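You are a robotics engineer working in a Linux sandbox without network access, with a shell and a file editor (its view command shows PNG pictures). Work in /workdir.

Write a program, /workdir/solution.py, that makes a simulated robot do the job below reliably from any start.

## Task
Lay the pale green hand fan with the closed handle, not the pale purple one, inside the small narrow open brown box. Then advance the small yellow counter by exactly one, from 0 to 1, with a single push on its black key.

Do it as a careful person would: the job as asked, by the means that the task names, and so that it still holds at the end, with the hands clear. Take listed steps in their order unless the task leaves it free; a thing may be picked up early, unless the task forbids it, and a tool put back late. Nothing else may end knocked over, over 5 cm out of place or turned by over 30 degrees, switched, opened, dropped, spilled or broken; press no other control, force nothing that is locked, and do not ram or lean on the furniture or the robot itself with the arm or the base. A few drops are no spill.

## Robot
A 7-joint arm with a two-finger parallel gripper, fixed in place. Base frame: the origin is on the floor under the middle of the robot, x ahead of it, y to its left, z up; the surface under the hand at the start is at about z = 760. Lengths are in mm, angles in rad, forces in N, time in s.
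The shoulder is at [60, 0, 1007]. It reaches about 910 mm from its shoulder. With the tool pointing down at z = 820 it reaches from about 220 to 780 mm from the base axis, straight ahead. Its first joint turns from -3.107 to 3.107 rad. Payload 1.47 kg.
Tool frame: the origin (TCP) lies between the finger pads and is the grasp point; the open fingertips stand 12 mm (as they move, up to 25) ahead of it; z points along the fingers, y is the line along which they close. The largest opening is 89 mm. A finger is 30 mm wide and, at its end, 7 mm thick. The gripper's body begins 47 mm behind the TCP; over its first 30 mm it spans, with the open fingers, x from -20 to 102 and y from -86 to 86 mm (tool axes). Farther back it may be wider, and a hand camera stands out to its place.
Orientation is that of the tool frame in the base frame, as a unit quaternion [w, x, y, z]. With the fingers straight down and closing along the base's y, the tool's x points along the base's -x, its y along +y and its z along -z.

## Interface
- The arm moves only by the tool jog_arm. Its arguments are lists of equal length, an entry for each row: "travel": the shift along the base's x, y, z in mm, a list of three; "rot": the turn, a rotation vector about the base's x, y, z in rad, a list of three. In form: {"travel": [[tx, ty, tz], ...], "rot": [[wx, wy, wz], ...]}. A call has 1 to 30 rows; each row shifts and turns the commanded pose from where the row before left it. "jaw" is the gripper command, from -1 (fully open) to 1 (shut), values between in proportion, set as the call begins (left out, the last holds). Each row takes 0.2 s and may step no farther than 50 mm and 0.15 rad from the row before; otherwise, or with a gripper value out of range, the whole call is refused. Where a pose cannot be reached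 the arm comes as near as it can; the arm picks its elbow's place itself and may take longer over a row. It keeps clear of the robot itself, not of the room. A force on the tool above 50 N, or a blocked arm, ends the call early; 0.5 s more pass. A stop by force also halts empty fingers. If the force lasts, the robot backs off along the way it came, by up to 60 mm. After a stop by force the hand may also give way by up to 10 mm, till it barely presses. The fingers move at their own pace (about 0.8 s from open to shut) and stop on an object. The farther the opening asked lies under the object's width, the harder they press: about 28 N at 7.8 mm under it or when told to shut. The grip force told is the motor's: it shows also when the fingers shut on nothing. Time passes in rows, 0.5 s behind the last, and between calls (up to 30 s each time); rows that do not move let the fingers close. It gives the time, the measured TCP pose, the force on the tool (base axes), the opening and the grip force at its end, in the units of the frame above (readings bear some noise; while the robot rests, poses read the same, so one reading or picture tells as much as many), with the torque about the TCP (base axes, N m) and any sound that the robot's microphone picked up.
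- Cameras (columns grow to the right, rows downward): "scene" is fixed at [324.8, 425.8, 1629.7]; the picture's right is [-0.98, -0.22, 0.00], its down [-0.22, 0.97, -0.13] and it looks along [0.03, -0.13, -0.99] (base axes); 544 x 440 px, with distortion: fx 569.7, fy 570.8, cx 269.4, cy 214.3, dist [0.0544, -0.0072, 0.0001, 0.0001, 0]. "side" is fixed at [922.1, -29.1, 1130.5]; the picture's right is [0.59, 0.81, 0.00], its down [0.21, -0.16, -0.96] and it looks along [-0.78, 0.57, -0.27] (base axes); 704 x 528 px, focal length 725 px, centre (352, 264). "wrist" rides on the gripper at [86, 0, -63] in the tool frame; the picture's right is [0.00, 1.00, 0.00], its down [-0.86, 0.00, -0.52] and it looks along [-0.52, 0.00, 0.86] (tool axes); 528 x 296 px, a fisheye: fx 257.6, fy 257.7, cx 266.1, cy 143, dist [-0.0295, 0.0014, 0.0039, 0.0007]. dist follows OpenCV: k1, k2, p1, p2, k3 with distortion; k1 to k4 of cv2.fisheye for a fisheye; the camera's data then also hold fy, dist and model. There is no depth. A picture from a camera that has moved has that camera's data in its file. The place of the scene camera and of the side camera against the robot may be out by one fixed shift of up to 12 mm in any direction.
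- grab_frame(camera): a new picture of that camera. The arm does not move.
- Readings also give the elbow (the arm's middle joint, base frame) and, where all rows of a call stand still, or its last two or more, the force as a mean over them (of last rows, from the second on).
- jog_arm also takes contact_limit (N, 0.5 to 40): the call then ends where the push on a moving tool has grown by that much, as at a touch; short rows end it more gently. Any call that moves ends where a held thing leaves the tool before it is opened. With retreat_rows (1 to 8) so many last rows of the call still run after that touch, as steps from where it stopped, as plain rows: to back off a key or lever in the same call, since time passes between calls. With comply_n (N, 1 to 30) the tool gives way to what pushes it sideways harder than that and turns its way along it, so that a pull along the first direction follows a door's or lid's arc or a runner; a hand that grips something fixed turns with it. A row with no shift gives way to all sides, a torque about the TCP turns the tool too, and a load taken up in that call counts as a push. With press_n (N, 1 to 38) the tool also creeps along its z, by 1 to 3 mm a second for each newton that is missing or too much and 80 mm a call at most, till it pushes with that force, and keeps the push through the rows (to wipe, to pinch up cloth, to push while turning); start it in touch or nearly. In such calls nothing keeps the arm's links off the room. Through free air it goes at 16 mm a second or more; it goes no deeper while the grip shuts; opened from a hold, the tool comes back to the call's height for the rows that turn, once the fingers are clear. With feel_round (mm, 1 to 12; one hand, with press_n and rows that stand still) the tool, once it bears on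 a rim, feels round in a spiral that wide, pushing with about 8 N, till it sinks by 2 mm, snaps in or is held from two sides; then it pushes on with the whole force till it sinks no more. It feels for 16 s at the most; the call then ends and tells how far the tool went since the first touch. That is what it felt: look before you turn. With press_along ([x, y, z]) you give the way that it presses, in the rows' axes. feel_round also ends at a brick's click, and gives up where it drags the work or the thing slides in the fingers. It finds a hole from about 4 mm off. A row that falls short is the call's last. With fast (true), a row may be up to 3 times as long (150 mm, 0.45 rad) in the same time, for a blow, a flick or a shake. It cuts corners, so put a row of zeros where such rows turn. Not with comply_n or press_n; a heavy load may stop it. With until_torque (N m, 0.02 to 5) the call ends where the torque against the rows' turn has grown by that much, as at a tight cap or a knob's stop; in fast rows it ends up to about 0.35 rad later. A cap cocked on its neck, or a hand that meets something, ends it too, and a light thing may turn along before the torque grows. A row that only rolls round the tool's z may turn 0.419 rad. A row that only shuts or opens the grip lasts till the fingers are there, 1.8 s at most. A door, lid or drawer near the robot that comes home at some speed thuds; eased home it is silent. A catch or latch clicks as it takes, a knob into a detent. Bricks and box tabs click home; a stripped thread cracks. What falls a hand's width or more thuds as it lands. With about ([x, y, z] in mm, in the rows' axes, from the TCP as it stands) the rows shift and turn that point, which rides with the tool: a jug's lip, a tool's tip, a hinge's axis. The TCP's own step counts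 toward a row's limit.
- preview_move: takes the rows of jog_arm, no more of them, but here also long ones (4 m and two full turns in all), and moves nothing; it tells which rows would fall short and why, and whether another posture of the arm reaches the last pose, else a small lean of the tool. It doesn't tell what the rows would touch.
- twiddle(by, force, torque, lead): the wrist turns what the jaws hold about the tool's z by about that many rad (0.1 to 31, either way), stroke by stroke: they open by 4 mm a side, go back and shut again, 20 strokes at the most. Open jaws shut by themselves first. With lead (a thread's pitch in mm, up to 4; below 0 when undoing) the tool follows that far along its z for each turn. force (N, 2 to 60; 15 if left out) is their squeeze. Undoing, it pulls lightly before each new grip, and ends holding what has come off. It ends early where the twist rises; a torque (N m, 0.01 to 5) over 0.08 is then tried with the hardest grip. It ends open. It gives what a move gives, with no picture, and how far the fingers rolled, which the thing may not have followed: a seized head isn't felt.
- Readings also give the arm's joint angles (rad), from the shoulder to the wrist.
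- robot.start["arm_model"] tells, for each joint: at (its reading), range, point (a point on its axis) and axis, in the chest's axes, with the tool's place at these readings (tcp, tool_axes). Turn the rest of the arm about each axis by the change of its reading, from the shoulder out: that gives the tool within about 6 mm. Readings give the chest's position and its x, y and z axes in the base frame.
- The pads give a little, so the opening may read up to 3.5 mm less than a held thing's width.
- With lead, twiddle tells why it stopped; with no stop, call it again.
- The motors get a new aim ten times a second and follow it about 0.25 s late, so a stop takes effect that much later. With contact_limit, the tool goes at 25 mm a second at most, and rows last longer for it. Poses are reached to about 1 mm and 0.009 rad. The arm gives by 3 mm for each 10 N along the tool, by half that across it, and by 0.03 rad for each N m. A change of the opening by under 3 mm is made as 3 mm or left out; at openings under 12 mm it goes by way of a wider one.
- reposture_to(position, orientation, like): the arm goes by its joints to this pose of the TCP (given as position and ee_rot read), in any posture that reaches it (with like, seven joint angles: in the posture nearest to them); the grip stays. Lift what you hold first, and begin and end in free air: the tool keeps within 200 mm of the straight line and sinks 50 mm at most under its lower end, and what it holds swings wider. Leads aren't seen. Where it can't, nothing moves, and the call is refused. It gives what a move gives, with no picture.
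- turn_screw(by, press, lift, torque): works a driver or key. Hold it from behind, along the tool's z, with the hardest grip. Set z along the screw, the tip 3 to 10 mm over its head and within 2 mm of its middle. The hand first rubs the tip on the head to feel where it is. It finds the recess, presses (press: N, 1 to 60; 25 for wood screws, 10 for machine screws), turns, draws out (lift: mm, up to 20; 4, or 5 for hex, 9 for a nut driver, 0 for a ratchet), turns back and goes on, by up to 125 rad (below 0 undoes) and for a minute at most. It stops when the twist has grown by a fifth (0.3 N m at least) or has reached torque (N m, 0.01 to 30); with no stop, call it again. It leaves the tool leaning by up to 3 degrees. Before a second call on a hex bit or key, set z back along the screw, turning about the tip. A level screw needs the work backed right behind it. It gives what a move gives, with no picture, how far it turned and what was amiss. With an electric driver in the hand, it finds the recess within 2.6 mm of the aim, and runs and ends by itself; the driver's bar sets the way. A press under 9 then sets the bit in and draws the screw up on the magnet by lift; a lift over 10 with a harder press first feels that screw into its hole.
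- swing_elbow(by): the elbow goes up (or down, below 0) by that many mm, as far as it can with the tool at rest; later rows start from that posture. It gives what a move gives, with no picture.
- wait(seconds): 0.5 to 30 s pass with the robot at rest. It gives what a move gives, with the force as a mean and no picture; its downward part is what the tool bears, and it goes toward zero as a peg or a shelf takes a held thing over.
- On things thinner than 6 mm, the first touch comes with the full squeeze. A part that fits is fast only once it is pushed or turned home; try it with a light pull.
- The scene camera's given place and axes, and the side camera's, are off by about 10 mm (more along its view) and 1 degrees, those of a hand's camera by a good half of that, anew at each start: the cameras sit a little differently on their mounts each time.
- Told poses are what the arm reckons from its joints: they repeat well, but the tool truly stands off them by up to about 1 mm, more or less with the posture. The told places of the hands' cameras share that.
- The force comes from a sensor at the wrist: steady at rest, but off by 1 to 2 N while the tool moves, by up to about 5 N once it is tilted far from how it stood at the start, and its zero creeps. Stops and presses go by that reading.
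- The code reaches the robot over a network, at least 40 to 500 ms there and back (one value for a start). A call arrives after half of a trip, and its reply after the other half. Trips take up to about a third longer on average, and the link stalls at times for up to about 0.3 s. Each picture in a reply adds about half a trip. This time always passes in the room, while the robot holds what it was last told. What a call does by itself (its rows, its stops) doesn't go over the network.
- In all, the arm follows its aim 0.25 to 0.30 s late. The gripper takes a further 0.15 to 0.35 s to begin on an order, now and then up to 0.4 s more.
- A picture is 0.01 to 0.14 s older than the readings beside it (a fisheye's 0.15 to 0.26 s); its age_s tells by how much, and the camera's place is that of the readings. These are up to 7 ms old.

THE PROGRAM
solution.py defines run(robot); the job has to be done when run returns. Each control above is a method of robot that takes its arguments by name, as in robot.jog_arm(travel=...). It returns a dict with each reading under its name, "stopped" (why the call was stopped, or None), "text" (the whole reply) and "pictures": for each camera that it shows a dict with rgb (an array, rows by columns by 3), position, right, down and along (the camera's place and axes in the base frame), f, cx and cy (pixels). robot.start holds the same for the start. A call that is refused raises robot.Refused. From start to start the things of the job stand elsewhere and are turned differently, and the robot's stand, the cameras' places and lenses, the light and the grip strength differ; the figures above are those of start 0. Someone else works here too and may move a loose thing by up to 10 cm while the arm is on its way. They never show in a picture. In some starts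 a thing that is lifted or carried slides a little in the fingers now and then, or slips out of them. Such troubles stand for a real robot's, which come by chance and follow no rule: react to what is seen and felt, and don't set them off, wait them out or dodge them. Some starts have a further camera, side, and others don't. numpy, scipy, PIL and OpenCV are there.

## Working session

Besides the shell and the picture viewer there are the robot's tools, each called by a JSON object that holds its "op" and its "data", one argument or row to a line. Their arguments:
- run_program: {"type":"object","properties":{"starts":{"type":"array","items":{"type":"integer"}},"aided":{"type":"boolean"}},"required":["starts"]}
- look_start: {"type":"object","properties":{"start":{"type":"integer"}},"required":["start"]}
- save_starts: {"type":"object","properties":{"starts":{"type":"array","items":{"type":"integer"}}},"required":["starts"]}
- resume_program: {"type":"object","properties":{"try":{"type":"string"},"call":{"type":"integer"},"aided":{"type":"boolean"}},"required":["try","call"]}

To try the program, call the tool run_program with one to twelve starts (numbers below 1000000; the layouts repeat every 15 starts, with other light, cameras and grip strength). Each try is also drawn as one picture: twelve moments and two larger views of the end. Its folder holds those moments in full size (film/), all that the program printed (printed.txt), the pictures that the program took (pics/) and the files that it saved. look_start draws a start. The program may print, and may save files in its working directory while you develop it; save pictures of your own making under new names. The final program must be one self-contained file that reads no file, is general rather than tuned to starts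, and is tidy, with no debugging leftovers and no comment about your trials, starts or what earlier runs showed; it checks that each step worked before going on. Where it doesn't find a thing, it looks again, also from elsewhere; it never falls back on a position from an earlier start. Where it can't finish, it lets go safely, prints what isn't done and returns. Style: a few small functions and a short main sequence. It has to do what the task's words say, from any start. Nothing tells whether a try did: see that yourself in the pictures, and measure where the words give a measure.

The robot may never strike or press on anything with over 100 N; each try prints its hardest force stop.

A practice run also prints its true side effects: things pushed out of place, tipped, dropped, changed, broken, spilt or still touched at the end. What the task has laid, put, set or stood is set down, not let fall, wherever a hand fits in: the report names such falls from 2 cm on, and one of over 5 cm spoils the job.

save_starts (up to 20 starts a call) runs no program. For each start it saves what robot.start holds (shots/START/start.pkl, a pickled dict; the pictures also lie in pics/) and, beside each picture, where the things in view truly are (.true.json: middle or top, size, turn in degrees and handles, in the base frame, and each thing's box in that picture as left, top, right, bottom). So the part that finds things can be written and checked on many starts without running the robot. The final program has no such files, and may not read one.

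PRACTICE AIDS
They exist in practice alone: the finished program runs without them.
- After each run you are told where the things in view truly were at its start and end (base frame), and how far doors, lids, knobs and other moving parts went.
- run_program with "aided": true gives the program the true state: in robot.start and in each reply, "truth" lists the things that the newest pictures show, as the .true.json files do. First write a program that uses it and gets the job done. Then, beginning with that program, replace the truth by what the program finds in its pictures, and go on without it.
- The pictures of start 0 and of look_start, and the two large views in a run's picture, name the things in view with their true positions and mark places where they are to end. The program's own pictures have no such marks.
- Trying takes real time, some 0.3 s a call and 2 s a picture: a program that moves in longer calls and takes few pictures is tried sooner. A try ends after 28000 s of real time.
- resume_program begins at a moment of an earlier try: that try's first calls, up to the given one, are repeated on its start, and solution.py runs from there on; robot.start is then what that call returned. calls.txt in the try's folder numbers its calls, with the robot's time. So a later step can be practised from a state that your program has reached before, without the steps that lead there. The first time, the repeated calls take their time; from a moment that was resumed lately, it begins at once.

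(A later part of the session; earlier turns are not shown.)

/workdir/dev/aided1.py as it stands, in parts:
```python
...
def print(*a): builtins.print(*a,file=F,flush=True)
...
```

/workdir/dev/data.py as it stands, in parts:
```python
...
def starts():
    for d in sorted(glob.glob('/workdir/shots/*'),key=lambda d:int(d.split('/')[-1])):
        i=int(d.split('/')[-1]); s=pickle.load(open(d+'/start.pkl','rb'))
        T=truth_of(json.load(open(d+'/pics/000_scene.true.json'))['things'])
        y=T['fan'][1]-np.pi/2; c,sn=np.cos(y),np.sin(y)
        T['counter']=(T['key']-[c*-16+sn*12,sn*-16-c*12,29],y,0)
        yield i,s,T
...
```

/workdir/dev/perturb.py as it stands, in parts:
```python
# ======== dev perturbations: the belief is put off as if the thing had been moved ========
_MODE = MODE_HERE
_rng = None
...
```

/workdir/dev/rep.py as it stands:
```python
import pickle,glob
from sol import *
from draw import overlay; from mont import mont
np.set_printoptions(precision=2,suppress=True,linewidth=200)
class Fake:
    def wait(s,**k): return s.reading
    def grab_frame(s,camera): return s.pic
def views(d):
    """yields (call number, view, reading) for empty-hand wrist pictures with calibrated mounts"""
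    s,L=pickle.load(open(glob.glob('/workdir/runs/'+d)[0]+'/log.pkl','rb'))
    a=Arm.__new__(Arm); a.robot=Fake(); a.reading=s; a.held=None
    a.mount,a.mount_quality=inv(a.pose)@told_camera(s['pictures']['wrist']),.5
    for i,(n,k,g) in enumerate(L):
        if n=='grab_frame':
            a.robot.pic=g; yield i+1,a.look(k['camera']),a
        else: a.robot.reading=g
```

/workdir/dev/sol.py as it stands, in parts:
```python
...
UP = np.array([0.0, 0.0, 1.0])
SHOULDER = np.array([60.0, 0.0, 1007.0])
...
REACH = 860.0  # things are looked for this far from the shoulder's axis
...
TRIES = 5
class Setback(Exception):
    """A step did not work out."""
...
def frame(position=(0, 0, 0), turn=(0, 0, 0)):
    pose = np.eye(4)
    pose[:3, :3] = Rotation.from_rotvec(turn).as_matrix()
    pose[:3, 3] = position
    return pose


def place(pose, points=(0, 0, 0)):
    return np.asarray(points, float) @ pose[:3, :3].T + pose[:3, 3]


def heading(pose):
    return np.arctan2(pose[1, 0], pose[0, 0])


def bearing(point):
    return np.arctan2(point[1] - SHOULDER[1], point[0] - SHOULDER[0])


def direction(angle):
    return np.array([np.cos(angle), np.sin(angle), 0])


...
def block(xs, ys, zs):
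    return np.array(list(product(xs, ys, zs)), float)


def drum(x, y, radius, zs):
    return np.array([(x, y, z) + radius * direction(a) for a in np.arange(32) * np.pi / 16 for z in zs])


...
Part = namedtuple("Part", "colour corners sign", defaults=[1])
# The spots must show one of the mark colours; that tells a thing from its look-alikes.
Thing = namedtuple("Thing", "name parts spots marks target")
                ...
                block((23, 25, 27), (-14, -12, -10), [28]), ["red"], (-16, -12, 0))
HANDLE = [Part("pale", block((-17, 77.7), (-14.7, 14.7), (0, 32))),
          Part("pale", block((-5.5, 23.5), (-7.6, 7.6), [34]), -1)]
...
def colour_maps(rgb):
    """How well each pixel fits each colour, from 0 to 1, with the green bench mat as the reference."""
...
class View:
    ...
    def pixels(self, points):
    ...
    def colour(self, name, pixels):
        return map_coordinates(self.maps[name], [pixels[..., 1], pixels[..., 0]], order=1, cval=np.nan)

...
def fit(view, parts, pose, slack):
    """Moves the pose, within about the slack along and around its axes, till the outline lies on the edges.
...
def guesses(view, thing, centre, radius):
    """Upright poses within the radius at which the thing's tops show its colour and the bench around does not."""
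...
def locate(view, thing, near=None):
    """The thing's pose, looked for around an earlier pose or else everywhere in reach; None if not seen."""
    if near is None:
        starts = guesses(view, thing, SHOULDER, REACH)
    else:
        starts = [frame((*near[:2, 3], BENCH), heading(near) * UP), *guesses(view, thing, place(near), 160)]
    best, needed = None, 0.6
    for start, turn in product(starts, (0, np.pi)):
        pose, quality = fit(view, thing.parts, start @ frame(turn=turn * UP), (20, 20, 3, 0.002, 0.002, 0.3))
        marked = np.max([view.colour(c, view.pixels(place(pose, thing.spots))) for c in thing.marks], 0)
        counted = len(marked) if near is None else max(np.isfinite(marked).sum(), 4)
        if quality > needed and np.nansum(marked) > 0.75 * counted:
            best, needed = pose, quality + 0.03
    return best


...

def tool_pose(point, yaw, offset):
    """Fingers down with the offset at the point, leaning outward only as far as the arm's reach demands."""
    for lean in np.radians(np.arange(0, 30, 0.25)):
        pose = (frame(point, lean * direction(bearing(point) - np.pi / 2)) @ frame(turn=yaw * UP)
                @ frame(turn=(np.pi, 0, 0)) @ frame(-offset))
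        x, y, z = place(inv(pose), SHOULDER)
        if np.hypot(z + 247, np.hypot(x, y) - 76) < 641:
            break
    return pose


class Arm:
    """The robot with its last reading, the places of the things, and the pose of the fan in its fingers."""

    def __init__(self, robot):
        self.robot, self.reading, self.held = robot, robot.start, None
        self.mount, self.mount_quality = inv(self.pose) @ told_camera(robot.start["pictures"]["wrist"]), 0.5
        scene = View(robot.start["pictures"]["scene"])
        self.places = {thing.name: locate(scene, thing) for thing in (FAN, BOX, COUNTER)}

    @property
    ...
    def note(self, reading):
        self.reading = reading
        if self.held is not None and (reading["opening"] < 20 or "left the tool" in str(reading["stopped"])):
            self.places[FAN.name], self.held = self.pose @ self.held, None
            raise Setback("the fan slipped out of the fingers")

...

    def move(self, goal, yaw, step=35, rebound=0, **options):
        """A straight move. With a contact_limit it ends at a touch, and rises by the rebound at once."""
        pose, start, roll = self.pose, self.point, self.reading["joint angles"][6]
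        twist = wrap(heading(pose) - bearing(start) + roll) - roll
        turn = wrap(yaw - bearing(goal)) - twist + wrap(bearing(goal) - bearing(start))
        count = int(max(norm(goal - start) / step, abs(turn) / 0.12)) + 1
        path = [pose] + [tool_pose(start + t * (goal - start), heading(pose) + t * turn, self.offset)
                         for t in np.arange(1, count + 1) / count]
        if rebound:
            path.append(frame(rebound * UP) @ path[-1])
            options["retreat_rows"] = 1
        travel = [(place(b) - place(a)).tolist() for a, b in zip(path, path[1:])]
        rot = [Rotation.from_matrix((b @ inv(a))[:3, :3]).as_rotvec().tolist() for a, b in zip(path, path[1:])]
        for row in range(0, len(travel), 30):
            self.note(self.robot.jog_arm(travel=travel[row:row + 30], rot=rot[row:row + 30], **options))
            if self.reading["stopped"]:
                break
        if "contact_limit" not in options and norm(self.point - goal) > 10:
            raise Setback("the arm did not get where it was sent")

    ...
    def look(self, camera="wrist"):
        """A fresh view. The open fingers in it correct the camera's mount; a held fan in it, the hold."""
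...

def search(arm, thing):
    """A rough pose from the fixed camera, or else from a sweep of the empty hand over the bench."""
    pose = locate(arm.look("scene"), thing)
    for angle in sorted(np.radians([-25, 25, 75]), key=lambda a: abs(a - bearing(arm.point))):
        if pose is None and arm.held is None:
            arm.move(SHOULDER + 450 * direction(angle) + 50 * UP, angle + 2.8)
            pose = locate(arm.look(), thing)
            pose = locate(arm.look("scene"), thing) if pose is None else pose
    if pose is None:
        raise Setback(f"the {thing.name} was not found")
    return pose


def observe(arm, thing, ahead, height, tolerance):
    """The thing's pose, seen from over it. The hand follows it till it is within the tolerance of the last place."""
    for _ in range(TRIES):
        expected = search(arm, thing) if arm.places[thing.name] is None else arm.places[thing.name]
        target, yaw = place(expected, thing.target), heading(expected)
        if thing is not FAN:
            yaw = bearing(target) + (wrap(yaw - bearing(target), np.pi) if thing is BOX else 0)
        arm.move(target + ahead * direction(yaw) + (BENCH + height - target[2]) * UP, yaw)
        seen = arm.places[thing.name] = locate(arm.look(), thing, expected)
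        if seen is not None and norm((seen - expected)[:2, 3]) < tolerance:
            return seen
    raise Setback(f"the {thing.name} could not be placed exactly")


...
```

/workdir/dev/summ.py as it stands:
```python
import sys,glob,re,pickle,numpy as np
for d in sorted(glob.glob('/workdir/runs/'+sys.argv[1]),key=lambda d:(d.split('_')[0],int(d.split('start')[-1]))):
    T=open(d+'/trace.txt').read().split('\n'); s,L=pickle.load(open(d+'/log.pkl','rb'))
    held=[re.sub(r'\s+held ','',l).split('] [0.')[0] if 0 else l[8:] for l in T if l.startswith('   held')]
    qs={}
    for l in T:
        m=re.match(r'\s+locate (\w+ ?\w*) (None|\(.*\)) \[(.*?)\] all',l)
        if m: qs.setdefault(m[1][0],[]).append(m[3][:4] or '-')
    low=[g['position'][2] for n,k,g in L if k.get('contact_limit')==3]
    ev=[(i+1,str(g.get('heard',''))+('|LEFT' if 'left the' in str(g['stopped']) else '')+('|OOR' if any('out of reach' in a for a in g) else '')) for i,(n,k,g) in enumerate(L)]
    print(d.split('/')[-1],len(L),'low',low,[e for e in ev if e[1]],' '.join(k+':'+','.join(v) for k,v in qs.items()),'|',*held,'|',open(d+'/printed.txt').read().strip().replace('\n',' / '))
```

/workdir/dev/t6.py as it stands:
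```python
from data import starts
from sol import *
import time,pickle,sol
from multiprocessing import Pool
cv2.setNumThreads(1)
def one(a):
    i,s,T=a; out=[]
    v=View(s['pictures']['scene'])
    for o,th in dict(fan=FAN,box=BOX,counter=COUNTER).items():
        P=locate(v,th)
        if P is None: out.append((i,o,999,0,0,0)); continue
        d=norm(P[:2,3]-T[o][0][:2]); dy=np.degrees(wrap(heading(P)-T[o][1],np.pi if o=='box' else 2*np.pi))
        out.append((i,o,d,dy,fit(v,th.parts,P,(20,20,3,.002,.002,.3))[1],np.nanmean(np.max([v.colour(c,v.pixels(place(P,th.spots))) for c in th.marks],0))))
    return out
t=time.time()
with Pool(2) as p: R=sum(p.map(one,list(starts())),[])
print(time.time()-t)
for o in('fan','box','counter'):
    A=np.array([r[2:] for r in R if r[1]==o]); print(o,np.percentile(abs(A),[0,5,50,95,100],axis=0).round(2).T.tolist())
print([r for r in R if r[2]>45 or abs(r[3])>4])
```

```bash
cd /workdir/dev; cat > t12.py <<'E'
from data import starts
from sol import *
import pickle,glob
np.set_printoptions(precision=2,suppress=True,linewidth=200)
S=[(i,s) for i,s,T in starts()]+[(d[-8:],pickle.load(open(d+'/log.pkl','rb'))[0]) for d in sorted(glob.glob('/workdir/runs/01[23]_*'))]
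for cam in('scene','wrist'):
    A=[]
    for i,s in S:
        rgb=s['pictures'][cam]['rgb']
        r,g,b=np.moveaxis(np.log(cv2.GaussianBlur(rgb.astype(np.float32),(0,0),.6)+4),-1,0)
        gr,w=g-(r+b)/2,r-b; m=(gr>.3)&(w<-.15); m2=(gr>.2)&(w<-.05)
        pale=colour_maps(rgb)['pale']
        A.append((m.mean(),m.sum()/m2.sum(),np.median(g[m]),np.median(gr[m]),np.percentile(gr[m2],20),np.median(w[m]),np.percentile(pale[m2],80)))
    A=np.array(A); print(cam,'share, ratio, green, greenness, gr20, warmth, pale80'); print(np.percentile(A,[0,2,10,50,90,98,100],axis=0))
    print([S[j][0] for j in np.argsort(A[:,3])[:8]])
E
python t12.py
```

```text
scene share, ratio, green, greenness, gr20, warmth, pale80
[[ 0.32  0.82  4.45  0.46  0.33 -0.75  0.  ]
 [ 0.33  0.86  4.49  0.47  0.35 -0.74  0.  ]
 [ 0.36  0.9   4.62  0.49  0.4  -0.69  0.  ]
 [ 0.43  0.97  4.75  0.51  0.43 -0.6   0.05]
 [ 0.5   0.99  4.87  0.54  0.47 -0.52  0.2 ]
 [ 0.55  0.99  4.92  0.56  0.49 -0.43  0.37]
 [ 0.61  0.99  5.    0.58  0.51 -0.41  0.45]]
['start100', 'start113', 32, 59, 29, 1, 72, 85]
wrist share, ratio, green, greenness, gr20, warmth, pale80
[[ 0.2   0.87  4.55  0.47  0.37 -0.77  0.  ]
 [ 0.24  0.89  4.58  0.47  0.38 -0.75  0.  ]
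 [ 0.27  0.9   4.67  0.48  0.39 -0.69  0.03]
 [ 0.36  0.92  4.81  0.51  0.42 -0.6   0.11]
 [ 0.46  0.94  4.92  0.53  0.43 -0.5   0.21]
 [ 0.6   0.96  5.01  0.54  0.45 -0.45  0.24]
 [ 0.67  0.97  5.02  0.57  0.46 -0.41  0.25]]
['start104', 'start104', 33, 38, 74, 54, 35, 77]
```

```bash
cd /workdir/dev; python - <<'E'
s=open('sol.py').read()
def rep(a,b):
    global s
    assert s.count(a)==1,a
    s=s.replace(a,b)
i=s.index('# The spots must show'); j=s.index('HANDLE = ')
s=s[:i]+'''# A thing is told from its look-alikes by the share of its spots that show one of the mark colours,
# and by the share of its outline that matches. The hand aims at its target.
Thing = namedtuple("Thing", "name parts spots marks least_marked least_matched target", defaults=[(0, 0, 0)])

FAN = Thing("green fan",
            [Part("pale", block((-30, 77.7), (-15, 15), (0, 32))), Part("pale", drum(-50, 0, 26.8, (0, 62)))],
            block((-13, -10, 28, 31, 48, 54, 60, 66, 72), range(-8, 9, 4), [33]), ["mint"], 0.85, 0.6)
BOX = Thing("open box", [Part("brown", block((-88, 88), (-37, 37), (0, 69.5)))],
            block(range(-75, 76, 10), range(-32, 33, 8), [69]), ["brown", "mint", "black"], 0.55, 0.72)
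COUNTER = Thing("counter",
                [Part("yellow", np.vstack([block((-40, 40), (-24, 24), (1, 20)), block((-36, 36), (-28, 28), (1, 20))])),
                 Part("yellow", drum(-16, -12, 10.2, (22, 28.5)), -1), Part("red", drum(25, -12, 6, (22, 28)))],
                block((23, 25, 27), (-14, -12, -10), [28]), ["red"], 0.5, 0.6, (-16, -12, 0))
'''+s[j:]
rep("best, needed = None, 0.6\n","best, needed = None, thing.least_matched\n")
rep("np.nansum(marked) > 0.75 * counted","np.nansum(marked) > thing.least_marked * counted")
i=s.index('def search('); j=s.index('def observe(')
s=s[:i]+'''def search(arm, thing, cameras):
    """A rough pose from one of the cameras. Between the looks an empty hand sweeps over the bench."""
    sweep = sorted(np.radians([-25, 25, 75]), key=lambda angle: abs(angle - bearing(arm.point)))
    while True:
        for camera in cameras:
            pose = locate(arm.look(camera), thing)
            if pose is not None:
                return pose
        if not sweep or arm.held is not None:
            raise Setback(f"the {thing.name} was not found")
        angle = sweep.pop(0)
        arm.move(SHOULDER + 450 * direction(angle) + 50 * UP, angle + 2.8)  # the camera faces outward


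'''+s[j:]
rep('''    for _ in range(TRIES):
        expected = search(arm, thing) if arm.places[thing.name] is None else arm.places[thing.name]
''','''    for attempt in range(TRIES):
        expected = arm.places[thing.name]
        if expected is None:
            expected = search(arm, thing, ["scene", "wrist"] if attempt < 2 else ["wrist"])
''')
open('sol.py','w').write(s)
E
OMP_NUM_THREADS=1 python t6.py
(cat sol.py harness.py; sed "s/MODE_HERE/'none'/" perturb.py) > ../solution.py; python -c "import ast;ast.parse(open('/workdir/solution.py').read())"
```

```text
141.50926065444946
fan [[1.35, 3.43, 13.22, 28.73, 36.71], [0.02, 0.11, 0.53, 1.44, 2.16], [0.72, 0.75, 0.94, 1.0, 1.0], [0.96, 1.0, 1.0, 1.0, 1.0]]
box [[1.79, 3.17, 13.25, 30.96, 999.0], [0.0, 0.03, 0.42, 1.09, 1.32], [0.0, 0.8, 1.0, 1.0, 1.0], [0.0, 0.96, 1.0, 1.0, 1.0]]
counter [[0.85, 2.86, 14.0, 30.04, 37.58], [0.0, 0.06, 0.44, 1.55, 2.51], [0.95, 0.99, 1.0, 1.0, 1.0], [0.84, 0.88, 1.0, 1.0, 1.0]]
[(11, 'box', 999, 0, 0, 0), (51, 'box', 999, 0, 0, 0), (91, 'box', 999, 0, 0, 0)]
```

{"op": "run_program", "data": {
  "starts": [7,14,9],
  "aided": true
}}

```text
start 7: the program ran to its end; ended at 98 s after 63 calls; force stops 0; side effects: none; picture: runs/015_start7/film.png
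truly, at the start (base frame, mm): finished fan middle [550.0, 150.0, 792.0], turned 0.0 degrees; fan box top [690.0, -79.0, 761.0], turned -77.0 degrees; count key middle [588.0, 336.0, 785.0], slid to -0.0 (shut 0.0, open 2.0); zero key middle [588.0, 295.0, 785.0], slid to -0.0 (shut 0.0, open 2.0); tally counter middle [600.0, 320.0, 771.0], turned -90.0 degrees; fan impeller middle [500.0, 150.0, 783.0], turned to 0.0 degrees (shut 0.0, open 360.0); handle cover middle [579.0, 150.0, 790.0], turned 0.0 degrees; green fan power button middle [589.0, 150.0, 794.0], slid to -0.0 (shut 0.0, open 1.0); air tester switch middle [706.0, 300.0, 811.0], turned to 0.0 degrees (shut 0.0, open 90.0); bare fan housing middle [562.0, 649.0, 792.0], turned 102.0 degrees; wired board middle [485.0, 681.0, 783.0], turned -102.0 degrees
truly, at the end (base frame, mm): finished fan middle [686.0, -80.0, 796.0], turned 13.0 degrees; fan box top [690.0, -79.0, 761.0], turned -77.0 degrees; count key middle [588.0, 336.0, 785.0], slid to -0.0 (shut 0.0, open 2.0); zero key middle [588.0, 295.0, 785.0], slid to -0.0 (shut 0.0, open 2.0); tally counter middle [600.0, 320.0, 771.0], turned -90.0 degrees; air tester switch middle [706.0, 300.0, 811.0], turned to 0.0 degrees (shut 0.0, open 90.0); vane wheel middle [810.0, 130.0, 985.0], turned to 0.0 degrees (shut 0.0, open 360.0); bare fan housing middle [562.0, 649.0, 792.0], turned 102.0 degrees; wired board middle [485.0, 681.0, 783.0], turned -102.0 degrees; wired fan middle [491.0, 707.0, 792.0], turned -102.0 degrees; handle cover middle [714.0, -73.0, 793.0], turned 13.0 degrees; green fan power button middle [724.0, -71.0, 798.0], slid to -0.0 (shut 0.0, open 1.0); fan box middle [690.0, -79.0, 795.0], turned -77.0 degrees; fan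 impeller middle [637.0, -91.0, 787.0], turned to -2.5 degrees (shut 0.0, open 360.0)
truly, parts that move: count key slides from 0 (shut) to 2 (open) mm: -0 at the start, -0 to -0 on the way, -0 at the end; zero key slides from 0 (shut) to 2 (open) mm: -0 at the start, -0 to -0 on the way, -0 at the end; fan impeller turns from 0 (shut) to 360 (open) degrees: 0 at the start, -2.5 to 0 on the way, -2.5 at the end; green fan power button slides from 0 (shut) to 1 (open) mm: -0 at the start, -0 to -0 on the way, -0 at the end; air tester switch turns from 0 (shut) to 90 (open) degrees: 0 at the start, 0 to 0 on the way, 0 at the end; fan impeller turns from 0 (shut) to 360 (open) degrees: 0 at the start, 0 to 0 on the way, 0 at the end; fan impeller turns from 0 (shut) to 360 (open) degrees: -0 at the start, -0 to -0 on the way, -0 at the end; motor lead turns from 0 (shut) to 170 (open) degrees: -0 at the start, -0 to -0 on the way, -0 at the end

start 14: the program ran to its end; ended at 55 s after 35 calls; force stops 0; side effects: none; picture: runs/015_start14/film.png
truly, at the start (base frame, mm): finished fan middle [566.0, 425.0, 792.0], turned 45.0 degrees; fan box top [802.0, 112.0, 761.0], turned 32.0 degrees; count key middle [461.0, 583.0, 785.0], slid to -0.0 (shut 0.0, open 2.0)
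truly, at the end (base frame, mm): finished fan middle [566.0, 425.0, 792.0], turned 45.0 degrees; fan box top [802.0, 112.0, 761.0], turned 32.0 degrees; count key middle [461.0, 583.0, 785.0], slid to -0.0 (shut 0.0, open 2.0); wired board middle [20.0, 693.0, 783.0], turned -131.0 degrees; wired fan middle [38.0, 713.0, 792.0], turned -131.0 degrees; wired board middle [144.0, 754.0, 783.0], turned -57.0 degrees; zero key middle [490.0, 554.0, 785.0], slid to -0.0 (shut 0.0, open 2.0); tally counter middle [481.0, 580.0, 771.0], turned -45.0 degrees; wired fan middle [129.0, 776.0, 792.0], turned -57.0 degrees; bare fan housing middle [220.0, 786.0, 792.0], turned 147.0 degrees; wired board middle [-5.0, 740.0, 783.0], turned -127.0 degrees
truly, parts that move: count key slides from 0 (shut) to 2 (open) mm: -0 at the start, -0 to -0 on the way, -0 at the end; bench scale tare button slides from 0 (shut) to 2 (open) mm: -0 at the start, -0 to -0 on the way, -0 at the end; fan impeller turns from 0 (shut) to 360 (open) degrees: 0 at the start, 0 to 0 on the way, 0 at the end; purple fan power button slides from 0 (shut) to 1 (open) mm: -0 at the start, -0 to -0 on the way, -0 at the end; zero key slides from 0 (shut) to 2 (open) mm: -0 at the start, -0 to -0 on the way, -0 at the end
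Not done: lay the fan in the box; advance the counter (the green fan was not found).

start 9: the program ran to its end; ended at 79 s after 60 calls; force stops 0; side effects: none; picture: runs/015_start9/film.png
truly, at the start (base frame, mm): finished fan middle [495.0, 425.0, 792.0], turned 45.0 degrees; fan box top [667.0, 246.0, 761.0], turned -125.0 degrees; count key middle [390.0, 583.0, 785.0], slid to -0.0 (shut 0.0, open 2.0); fan impeller middle [459.0, 389.0, 783.0], turned to 0.0 degrees (shut 0.0, open 360.0); handle cover middle [515.0, 445.0, 790.0], turned 45.0 degrees; green fan power button middle [523.0, 452.0, 794.0], slid to -0.0 (shut 0.0, open 1.0); fan box middle [667.0, 246.0, 795.0], turned -125.0 degrees; zero key middle [419.0, 554.0, 785.0], slid to -0.0 (shut 0.0, open 2.0); tally counter middle [410.0, 580.0, 771.0], turned -45.0 degrees
truly, at the end (base frame, mm): finished fan middle [668.0, 248.0, 796.0], turned -35.0 degrees; fan box top [668.0, 247.0, 761.0], turned -125.0 degrees; count key middle [390.0, 583.0, 785.0], slid to -0.0 (shut 0.0, open 2.0); zero key middle [419.0, 554.0, 785.0], slid to -0.0 (shut 0.0, open 2.0); tally counter middle [410.0, 580.0, 771.0], turned -45.0 degrees; wired board middle [74.0, 754.0, 783.0], turned -57.0 degrees; wired board middle [-51.0, 693.0, 783.0], turned -131.0 degrees; wired fan middle [-33.0, 713.0, 792.0], turned -131.0 degrees; bare fan housing middle [150.0, 786.0, 792.0], turned 147.0 degrees
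truly, parts that move: count key slides from 0 (shut) to 2 (open) mm: -0 at the start, -0 to -0 on the way, -0 at the end; fan impeller turns from 0 (shut) to 360 (open) degrees: 0 at the start, 0 to 3.8 on the way, 3.8 at the end; green fan power button slides from 0 (shut) to 1 (open) mm: -0 at the start, -0 to -0 on the way, -0 at the end; zero key slides from 0 (shut) to 2 (open) mm: -0 at the start, -0 to -0 on the way, -0 at the end; vane wheel turns from 0 (shut) to 360 (open) degrees: 0 at the start, 0 to 0 on the way, 0 at the end; air tester switch turns from 0 (shut) to 90 (open) degrees: 0 at the start, 0 to 0 on the way, 0 at the end; purple fan power button slides from 0 (shut) to 1 (open) mm: -0 at the start, -0 to -0 on the way, -0 at the end
Not done: advance the counter (the counter was not found).
```

```bash
cd /workdir/dev; for s in 14 9; do grep -v "mount" ../runs/015_start$s/trace.txt | sed 's/pic wrist.*/pic wrist/; s/pic scene.*/pic scene/' | cut -c1-150 | grep -v "pic scene" | tail -16; echo; done
python - <<'E'
import pickle,numpy as np,cv2
rows=[]
for d in('015_start14','015_start9'):
    s,L=pickle.load(open('/workdir/runs/'+d+'/log.pkl','rb'))
    P=[g['pictures']['wrist']['rgb'] for n,k,g in L if n=='grab_frame' and k['camera']=='wrist'][-3:]
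    rows.append(np.hstack(P))
cv2.imwrite('/tmp/a.png',np.vstack(rows)[...,::-1])
E
```

```text
12 jog_arm 29 {} 22.2 [818.0, 97.2, 928.7] [0.1, -0.5, -0.1] 88.7 {}
14 pic wrist
   locate open box ([802.9, 112.7, 756.2], 121.6) [1.0] all [1.0, 1.0, 1.0, 1.0, 0.49] 0.3
18 pic wrist
   locate green fan None [] all [0.83, 0.61, 0.48, 0.47, 0.47] 1.1
19 jog_arm 30 {} 33.8 [527.1, 175.2, 1034.0] [0.2, -0.3, 0.5] 88.7 {}
20 jog_arm 6 {} 35.5 [469.1, 191.0, 1055.3] [0.4, -0.4, 0.2] 88.7 {}
24 pic wrist
   locate green fan None [] all [0.58, 0.41, 0.39, 0.39, 0.36] 1.1
25 jog_arm 11 {} 41.9 [467.7, -191.5, 1057.6] [-0.2, -0.2, 0.1] 88.7 {}
29 pic wrist
   locate green fan None [] all [0.7, 0.29, 0.22, 0.17, 0.03] 1.1
30 jog_arm 20 {} 50.2 [175.3, 435.5, 1057.7] [0.3, 0.1, -0.3] 88.7 {}
34 pic wrist
   locate green fan None [] all [0.48, 0.47, 0.45, 0.43, 0.4] 1.1
35 jog_arm 1 {} 54.5 [175.7, 434.8, 1057.7] [0.1, -0.1, 0.0] 88.7 {}

38 pic wrist
   locate green fan ([663.0, 250.8, 759.9], -34.8) [0.97] all [0.97, 0.97, 0.51, 0.5, 0.46] 0.4
39 jog_arm 3 {} 51.0 [589.8, 201.6, 921.1] [-0.1, -0.4, 0.4] 89.0 {}
43 pic wrist
   locate counter None [] all [0.0, 0.0, 0.0, 0.0, 0.0] 0.7
44 jog_arm 30 {} 60.7 [478.4, 191.6, 1043.7] [-0.1, -0.2, 0.1] 89.0 {}
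45 jog_arm 3 {} 61.9 [468.5, 191.4, 1056.3] [-0.1, -0.4, 0.1] 89.0 {}
49 pic wrist
   locate counter None [] all [0.33, 0.31, 0.26, 0.22, 0.19] 0.7
50 jog_arm 11 {} 67.8 [467.2, -190.3, 1057.2] [-0.4, -0.4, 0.0] 89.0 {}
54 pic wrist
   locate counter None [] all [0.0, 0.0, 0.0, 0.0] 0.6
55 jog_arm 20 {} 75.4 [176.3, 434.7, 1057.8] [-0.2, 0.1, 0.0] 89.0 {}
59 pic wrist
   locate counter None [] all [0.34, 0.29, 0.22, 0.15, 0.0] 0.7
60 jog_arm 1 {} 79.3 [176.6, 433.9, 1057.0] [-0.3, -0.4, 0.0] 89.0 {}
```

View /tmp/a.png

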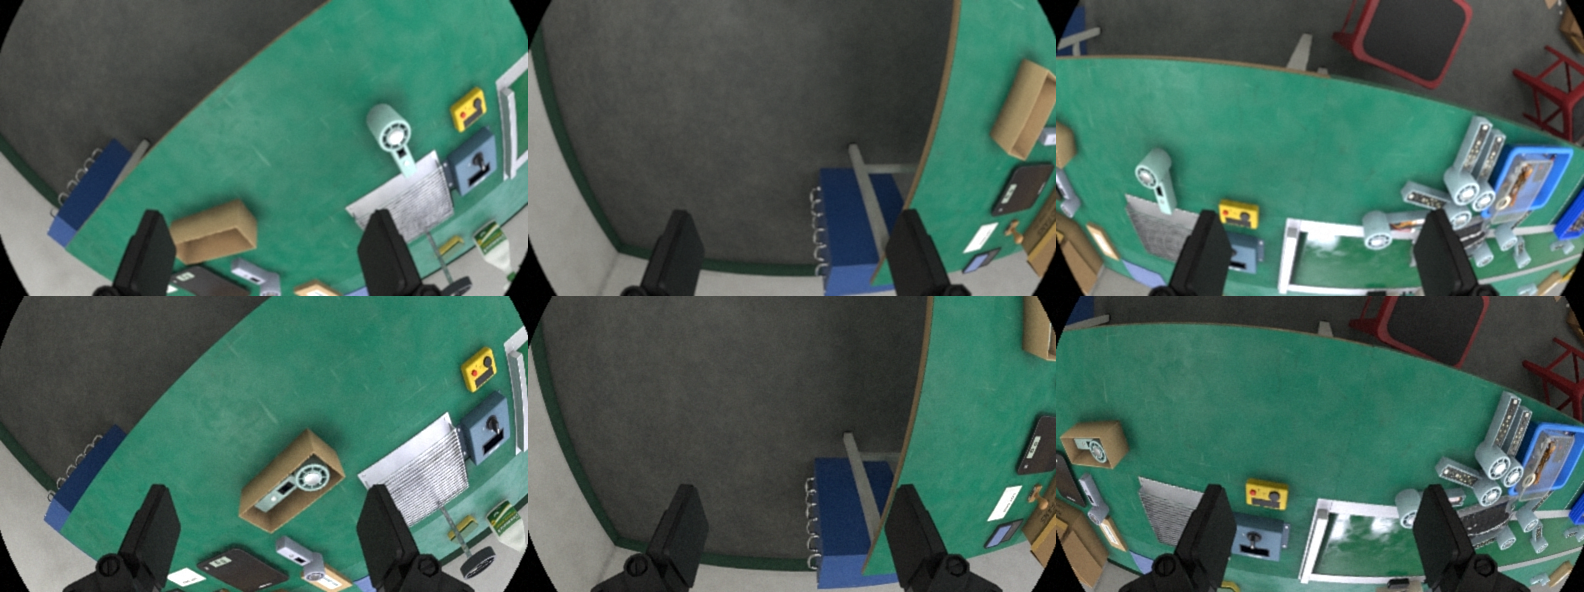

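```bash
cd /workdir/dev; cat draw.py; cat > t13.py <<'E'
from rep import *
for d,th,T,calls in (('015_start14',FAN,frame((566,425,760),np.radians(45)*UP),(24,34)),('015_start9',COUNTER,frame((410,580,760),np.radians(-45)*UP),(49,59))):
    for i,v,a in views(d):
        if i in calls:
            print(d,i,'guesses',[(np.round(g[:2,3]).astype(int).tolist(),round(np.degrees(heading(g)))) for g in guesses(v,th,SHOULDER,REACH)])
            P,q=fit(v,th.parts,T,(20,20,3,.002,.002,.3)); print('   from truth',P[:3,3],np.degrees(heading(P)),q,np.nanmean(v.colour(th.marks[0],v.pixels(place(P,th.spots)))),a.mount_quality)
E
python t13.py
```

```text
import cv2, numpy as np
from sol import *
def overlay(view,items,sc=2,base=None):
    im=view.picture['rgb'][...,::-1] if base is None else np.dstack([(np.nan_to_num(view.maps[base],nan=.5)*255).astype(np.uint8)]*3)
    im=cv2.resize(np.ascontiguousarray(im),None,fx=sc,fy=sc,interpolation=cv2.INTER_CUBIC)
    for parts,pose in items:
        if pose is None: continue
        pts,n,miss,con=edges(view,parts,pose,3)
        for p,m,c in zip(view.pixels(pts),miss,con):
            q=(p+.5)*sc-.5
            cv2.circle(im,(int(round(q[0])),int(round(q[1]))),1,(255,0,255) if (c>0.25 and abs(m)<=2) else (0,0,255),-1)
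    return im
015_start14 24 guesses [([460, 672], 60), ([428, 640], 60), ([484, 700], 70), ([392, 648], 140), ([900, 176], 0), ([688, 404], 0), ([728, -420], -130), ([424, 676], 180), ([776, -372], -130), ([512, 620], -40), ([744, -388], -120), ([536, 648], -40)]
   from truth [565.1  421.02 761.23] 43.913310715292994 0.7092384887839434 0.93596053 0.9575757575757576
015_start14 34 guesses [([892, 216], 10), ([272, 744], 90), ([520, 380], 0), ([296, 716], -50), ([564, 436], -70), ([868, 188], -20), ([552, 688], 40), ([336, 668], 120), ([520, 664], 40), ([-40, 776], 90), ([680, 408], 10), ([236, 740], 90)]
   from truth [562.58 419.24 760.34] 45.283569117484 0.7720568312673576 0.998 0.9575757575757576
015_start9 49 guesses [([408, 560], 160), ([392, 592], 80), ([444, 556], 0), ([756, 4], 20), ([716, 436], 130)]
   from truth [411.76 583.26 757.88] -45.62062385464255 0.8809523809523809 0.71974653 0.8324490220557638
015_start9 59 guesses [([396, 568], 130), ([428, 552], 170), ([508, 524], 10), ([140, 776], 100)]
   from truth [412.28 583.26 759.03] -45.6711810726092 0.8219607843137255 0.5381222 0.8324490220557638
```

```bash
cd /workdir/dev; python - <<'E'
s=open('sol.py').read()
def rep(a,b):
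    global s
    assert s.count(a)==1,a
    s=s.replace(a,b)
rep('''def tool_pose(point, yaw, offset):
    """Fingers down with the offset at the point, leaning outward only as far as the arm's reach demands."""
    for lean in np.radians(np.arange(0, 30, 0.25)):
''','''def tool_pose(point, yaw, offset, least_lean=0):
    """Fingers down with the offset at the point, leaning outward as far as asked or as the arm's reach demands."""
    for lean in np.arange(least_lean, 0.6, 0.004):
''')
rep('''class Arm:
''','''def rows_along(path):
    """Rows of travel and turn that lead through the poses, none of them turning too far."""
    rows = []
    for here, there in zip(path, path[1:]):
        turn = Rotation.from_matrix((there @ inv(here))[:3, :3]).as_rotvec()
        pieces = int(norm(turn) / 0.14) + 1
        rows += pieces * [np.r_[place(there) - place(here), turn] / pieces]
    return np.array(rows)


class Arm:
''')
rep("def move(self, goal, yaw, step=35, rebound=0, **options):","def move(self, goal, yaw, lean=0, step=35, rebound=0, **options):")
rep("heading(pose) + t * turn, self.offset)\n","heading(pose) + t * turn, self.offset, lean)\n")
rep('''        travel = [(place(b) - place(a)).tolist() for a, b in zip(path, path[1:])]
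        rot = [Rotation.from_matrix((b @ inv(a))[:3, :3]).as_rotvec().tolist() for a, b in zip(path, path[1:])]
        for row in range(0, len(travel), 30):
            self.note(self.robot.jog_arm(travel=travel[row:row + 30], rot=rot[row:row + 30], **options))
''','''        rows = rows_along(path)
        for batch in np.split(rows, range(30, len(rows), 30)):
            self.note(self.robot.jog_arm(travel=batch[:, :3].tolist(), rot=batch[:, 3:].tolist(), **options))
''')
rep("np.radians([-25, 25, 75])","np.radians([-20, 10, 40, 70])")
rep("arm.move(SHOULDER + 450 * direction(angle) + 50 * UP, angle + 2.8)  # the camera faces outward",
    "arm.move(SHOULDER + 560 * direction(angle) + 30 * UP, angle, lean=0.5)  # the camera looks straight down")
open('sol.py','w').write(s)
E
(cat sol.py harness.py; sed "s/MODE_HERE/'none'/" perturb.py) > ../solution.py; python -c "import ast;ast.parse(open('/workdir/solution.py').read())"
```

```text
(no output)
```

{"op": "run_program", "data": {
  "starts": [7,14,9],
  "aided": true
}}

```text
start 7: the program ran to its end; ended at 92 s after 63 calls; force stops 0; side effects: none; picture: runs/016_start7/film.png
truly, at the start (base frame, mm): finished fan middle [550.0, 150.0, 792.0], turned 0.0 degrees; fan box top [690.0, -79.0, 761.0], turned -77.0 degrees; count key middle [588.0, 336.0, 785.0], slid to -0.0 (shut 0.0, open 2.0); zero key middle [588.0, 295.0, 785.0], slid to -0.0 (shut 0.0, open 2.0); tally counter middle [600.0, 320.0, 771.0], turned -90.0 degrees; fan impeller middle [500.0, 150.0, 783.0], turned to 0.0 degrees (shut 0.0, open 360.0); handle cover middle [579.0, 150.0, 790.0], turned 0.0 degrees; green fan power button middle [589.0, 150.0, 794.0], slid to -0.0 (shut 0.0, open 1.0); air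 tester switch middle [706.0, 300.0, 811.0], turned to 0.0 degrees (shut 0.0, open 90.0); bare fan housing middle [562.0, 649.0, 792.0], turned 102.0 degrees; wired board middle [485.0, 681.0, 783.0], turned -102.0 degrees
truly, at the end (base frame, mm): finished fan middle [689.0, -79.0, 796.0], turned 13.0 degrees; fan box top [690.0, -79.0, 761.0], turned -77.0 degrees; count key middle [588.0, 336.0, 785.0], slid to -0.0 (shut 0.0, open 2.0); zero key middle [588.0, 295.0, 785.0], slid to -0.0 (shut 0.0, open 2.0); tally counter middle [600.0, 320.0, 771.0], turned -90.0 degrees; air tester switch middle [706.0, 300.0, 811.0], turned to 0.0 degrees (shut 0.0, open 90.0); vane wheel middle [810.0, 130.0, 985.0], turned to 0.0 degrees (shut 0.0, open 360.0); bare fan housing middle [562.0, 649.0, 792.0], turned 102.0 degrees; wired board middle [485.0, 681.0, 783.0], turned -102.0 degrees; wired fan middle [491.0, 707.0, 792.0], turned -102.0 degrees; handle cover middle [717.0, -73.0, 793.0], turned 13.0 degrees; green fan power button middle [727.0, -70.0, 798.0], slid to -0.0 (shut 0.0, open 1.0); fan box middle [690.0, -79.0, 795.0], turned -77.0 degrees; fan impeller middle [640.0, -90.0, 787.0], turned to -2.4 degrees (shut 0.0, open 360.0)
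truly, parts that move: count key slides from 0 (shut) to 2 (open) mm: -0 at the start, -0 to -0 on the way, -0 at the end; zero key slides from 0 (shut) to 2 (open) mm: -0 at the start, -0 to -0 on the way, -0 at the end; fan impeller turns from 0 (shut) to 360 (open) degrees: 0 at the start, -2.5 to 0 on the way, -2.4 at the end; green fan power button slides from 0 (shut) to 1 (open) mm: -0 at the start, -0 to -0 on the way, -0 at the end; air tester switch turns from 0 (shut) to 90 (open) degrees: 0 at the start, 0 to 0 on the way, 0 at the end; fan impeller turns from 0 (shut) to 360 (open) degrees: 0 at the start, 0 to 0 on the way, 0 at the end; fan impeller turns from 0 (shut) to 360 (open) degrees: -0 at the start, -0 to -0 on the way, -0 at the end; motor lead turns from 0 (shut) to 170 (open) degrees: -0 at the start, -0 to -0 on the way, -0 at the end

start 14: the program ran to its end; ended at 107 s after 78 calls; force stops 0; side effects: none; picture: runs/016_start14/film.png
truly, at the start (base frame, mm): finished fan middle [566.0, 425.0, 792.0], turned 45.0 degrees; fan box top [802.0, 112.0, 761.0], turned 32.0 degrees; count key middle [461.0, 583.0, 785.0], slid to -0.0 (shut 0.0, open 2.0)
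truly, at the end (base frame, mm): finished fan middle [805.0, 112.0, 796.0], turned -59.0 degrees; fan box top [801.0, 112.0, 761.0], turned 32.0 degrees; count key middle [461.0, 583.0, 785.0], slid to -0.0 (shut 0.0, open 2.0); zero key middle [490.0, 554.0, 785.0], slid to -0.0 (shut 0.0, open 2.0); tally counter middle [481.0, 580.0, 771.0], turned -45.0 degrees; air tester switch middle [570.0, 641.0, 811.0], turned to 0.0 degrees (shut 0.0, open 90.0); vane wheel middle [763.0, 594.0, 985.0], turned to 0.0 degrees (shut 0.0, open 360.0); bare fan housing middle [220.0, 786.0, 792.0], turned 147.0 degrees; cooler plug middle [200.0, 802.0, 797.0], turned to -0.0 degrees (shut 0.0, open 170.0); battery plug middle [205.0, 809.0, 794.0], turned to -0.0 degrees (shut 0.0, open 170.0); wired board middle [144.0, 754.0, 783.0], turned -57.0 degrees; wired fan middle [129.0, 776.0, 792.0], turned -57.0 degrees
truly, parts that move: count key slides from 0 (shut) to 2 (open) mm: -0 at the start, -0 to -0 on the way, -0 at the end; purple fan power button slides from 0 (shut) to 1 (open) mm: -0 at the start, -0 to -0 on the way, -0 at the end; bench scale tare button slides from 0 (shut) to 2 (open) mm: -0 at the start, -0 to -0 on the way, -0 at the end; fan impeller turns from 0 (shut) to 360 (open) degrees: 0 at the start, 0 to 4.9 on the way, 4.8 at the end; green fan power button slides from 0 (shut) to 1 (open) mm: -0 at the start, -0 to -0 on the way, -0 at the end; zero key slides from 0 (shut) to 2 (open) mm: -0 at the start, -0 to -0 on the way, -0 at the end; air tester switch turns from 0 (shut) to 90 (open) degrees: 0 at the start, 0 to 0 on the way, 0 at the end; vane wheel turns from 0 (shut) to 360 (open) degrees: 0 at the start, 0 to 0 on the way, 0 at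 the end

start 9: the program ran to its end; ended at 82 s after 63 calls; force stops 0; side effects: none; picture: runs/016_start9/film.png
truly, at the start (base frame, mm): finished fan middle [495.0, 425.0, 792.0], turned 45.0 degrees; fan box top [667.0, 246.0, 761.0], turned -125.0 degrees; count key middle [390.0, 583.0, 785.0], slid to -0.0 (shut 0.0, open 2.0); fan impeller middle [459.0, 389.0, 783.0], turned to 0.0 degrees (shut 0.0, open 360.0); handle cover middle [515.0, 445.0, 790.0], turned 45.0 degrees; green fan power button middle [523.0, 452.0, 794.0], slid to -0.0 (shut 0.0, open 1.0); fan box middle [667.0, 246.0, 795.0], turned -125.0 degrees; zero key middle [419.0, 554.0, 785.0], slid to -0.0 (shut 0.0, open 2.0); tally counter middle [410.0, 580.0, 771.0], turned -45.0 degrees
truly, at the end (base frame, mm): finished fan middle [665.0, 246.0, 796.0], turned -35.0 degrees; fan box top [667.0, 246.0, 761.0], turned -125.0 degrees; count key middle [390.0, 583.0, 785.0], slid to -0.0 (shut 0.0, open 2.0); zero key middle [419.0, 554.0, 785.0], slid to -0.0 (shut 0.0, open 2.0); tally counter middle [410.0, 580.0, 771.0], turned -45.0 degrees; air tester switch middle [499.0, 641.0, 811.0], turned to 0.0 degrees (shut 0.0, open 90.0); vane wheel middle [693.0, 594.0, 985.0], turned to 0.0 degrees (shut 0.0, open 360.0); bare fan housing middle [150.0, 786.0, 792.0], turned 147.0 degrees; motor plug middle [121.0, 785.0, 792.0], turned to -0.0 degrees (shut 0.0, open 170.0); cooler plug middle [130.0, 802.0, 797.0], turned to -0.0 degrees (shut 0.0, open 170.0); battery plug middle [135.0, 809.0, 794.0], turned to -0.0 degrees (shut 0.0, open 170.0); wired board middle [74.0, 754.0, 783.0], turned -57.0 degrees; fan impeller middle [624.0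, 275.0, 787.0], turned to 3.7 degrees (shut 0.0, open 360.0); wired fan middle [59.0, 776.0, 792.0], turned -57.0 degrees
truly, parts that move: count key slides from 0 (shut) to 2 (open) mm: -0 at the start, -0 to -0 on the way, -0 at the end; fan impeller turns from 0 (shut) to 360 (open) degrees: 0 at the start, 0 to 3.8 on the way, 3.7 at the end; green fan power button slides from 0 (shut) to 1 (open) mm: -0 at the start, -0 to -0 on the way, -0 at the end; zero key slides from 0 (shut) to 2 (open) mm: -0 at the start, -0 to -0 on the way, -0 at the end; vane wheel turns from 0 (shut) to 360 (open) degrees: 0 at the start, 0 to 0 on the way, 0 at the end; air tester switch turns from 0 (shut) to 90 (open) degrees: 0 at the start, 0 to 0 on the way, 0 at the end; purple fan power button slides from 0 (shut) to 1 (open) mm: -0 at the start, -0 to -0 on the way, -0 at the end; cooler plug turns from 0 (shut) to 170 (open) degrees: -0 at the start, -0 to -0 on the way, -0 at the end
```

```bash
cd /workdir/dev; python summ.py '016_*' | cut -c1-400; (cat sol.py harness.py; sed "s/MODE_HERE/'after'/" perturb.py) > ../solution.py
```

```text
016_start7 63 low [809.8] [(62, 'click')] o:0.97,0.99,1.0,1.0 g:0.96,0.98,0.99,1.0 c:-,-,1.0,0.94,0.94 | [-0.1, 0.0, 11.9] [-0.3, -0.3, -0.0] [0.82, 0.82, 0.82] | 
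016_start9 63 low [809.7] [(62, 'click')] o:1.0,1.0,1.0,1.0 g:0.85,1.0,1.0,0.96 c:-,-,1.0,0.94,0.94 | [0.6, -0.1, 13.3] [-0.5, -1.1, 0.1] [0.85, 0.85, 0.85] | 
016_start14 78 low [815.3] [(77, 'click')] o:-,1.0,1.0,0.97,1.0 g:-,0.83,0.99,1.0,0.92 c:-,-,-,1.0,0.94,0.93 | [-0.2, 0.1, 14.0] [-0.0, -0.1, 0.2] [0.82, 0.82, 0.82] | 
```

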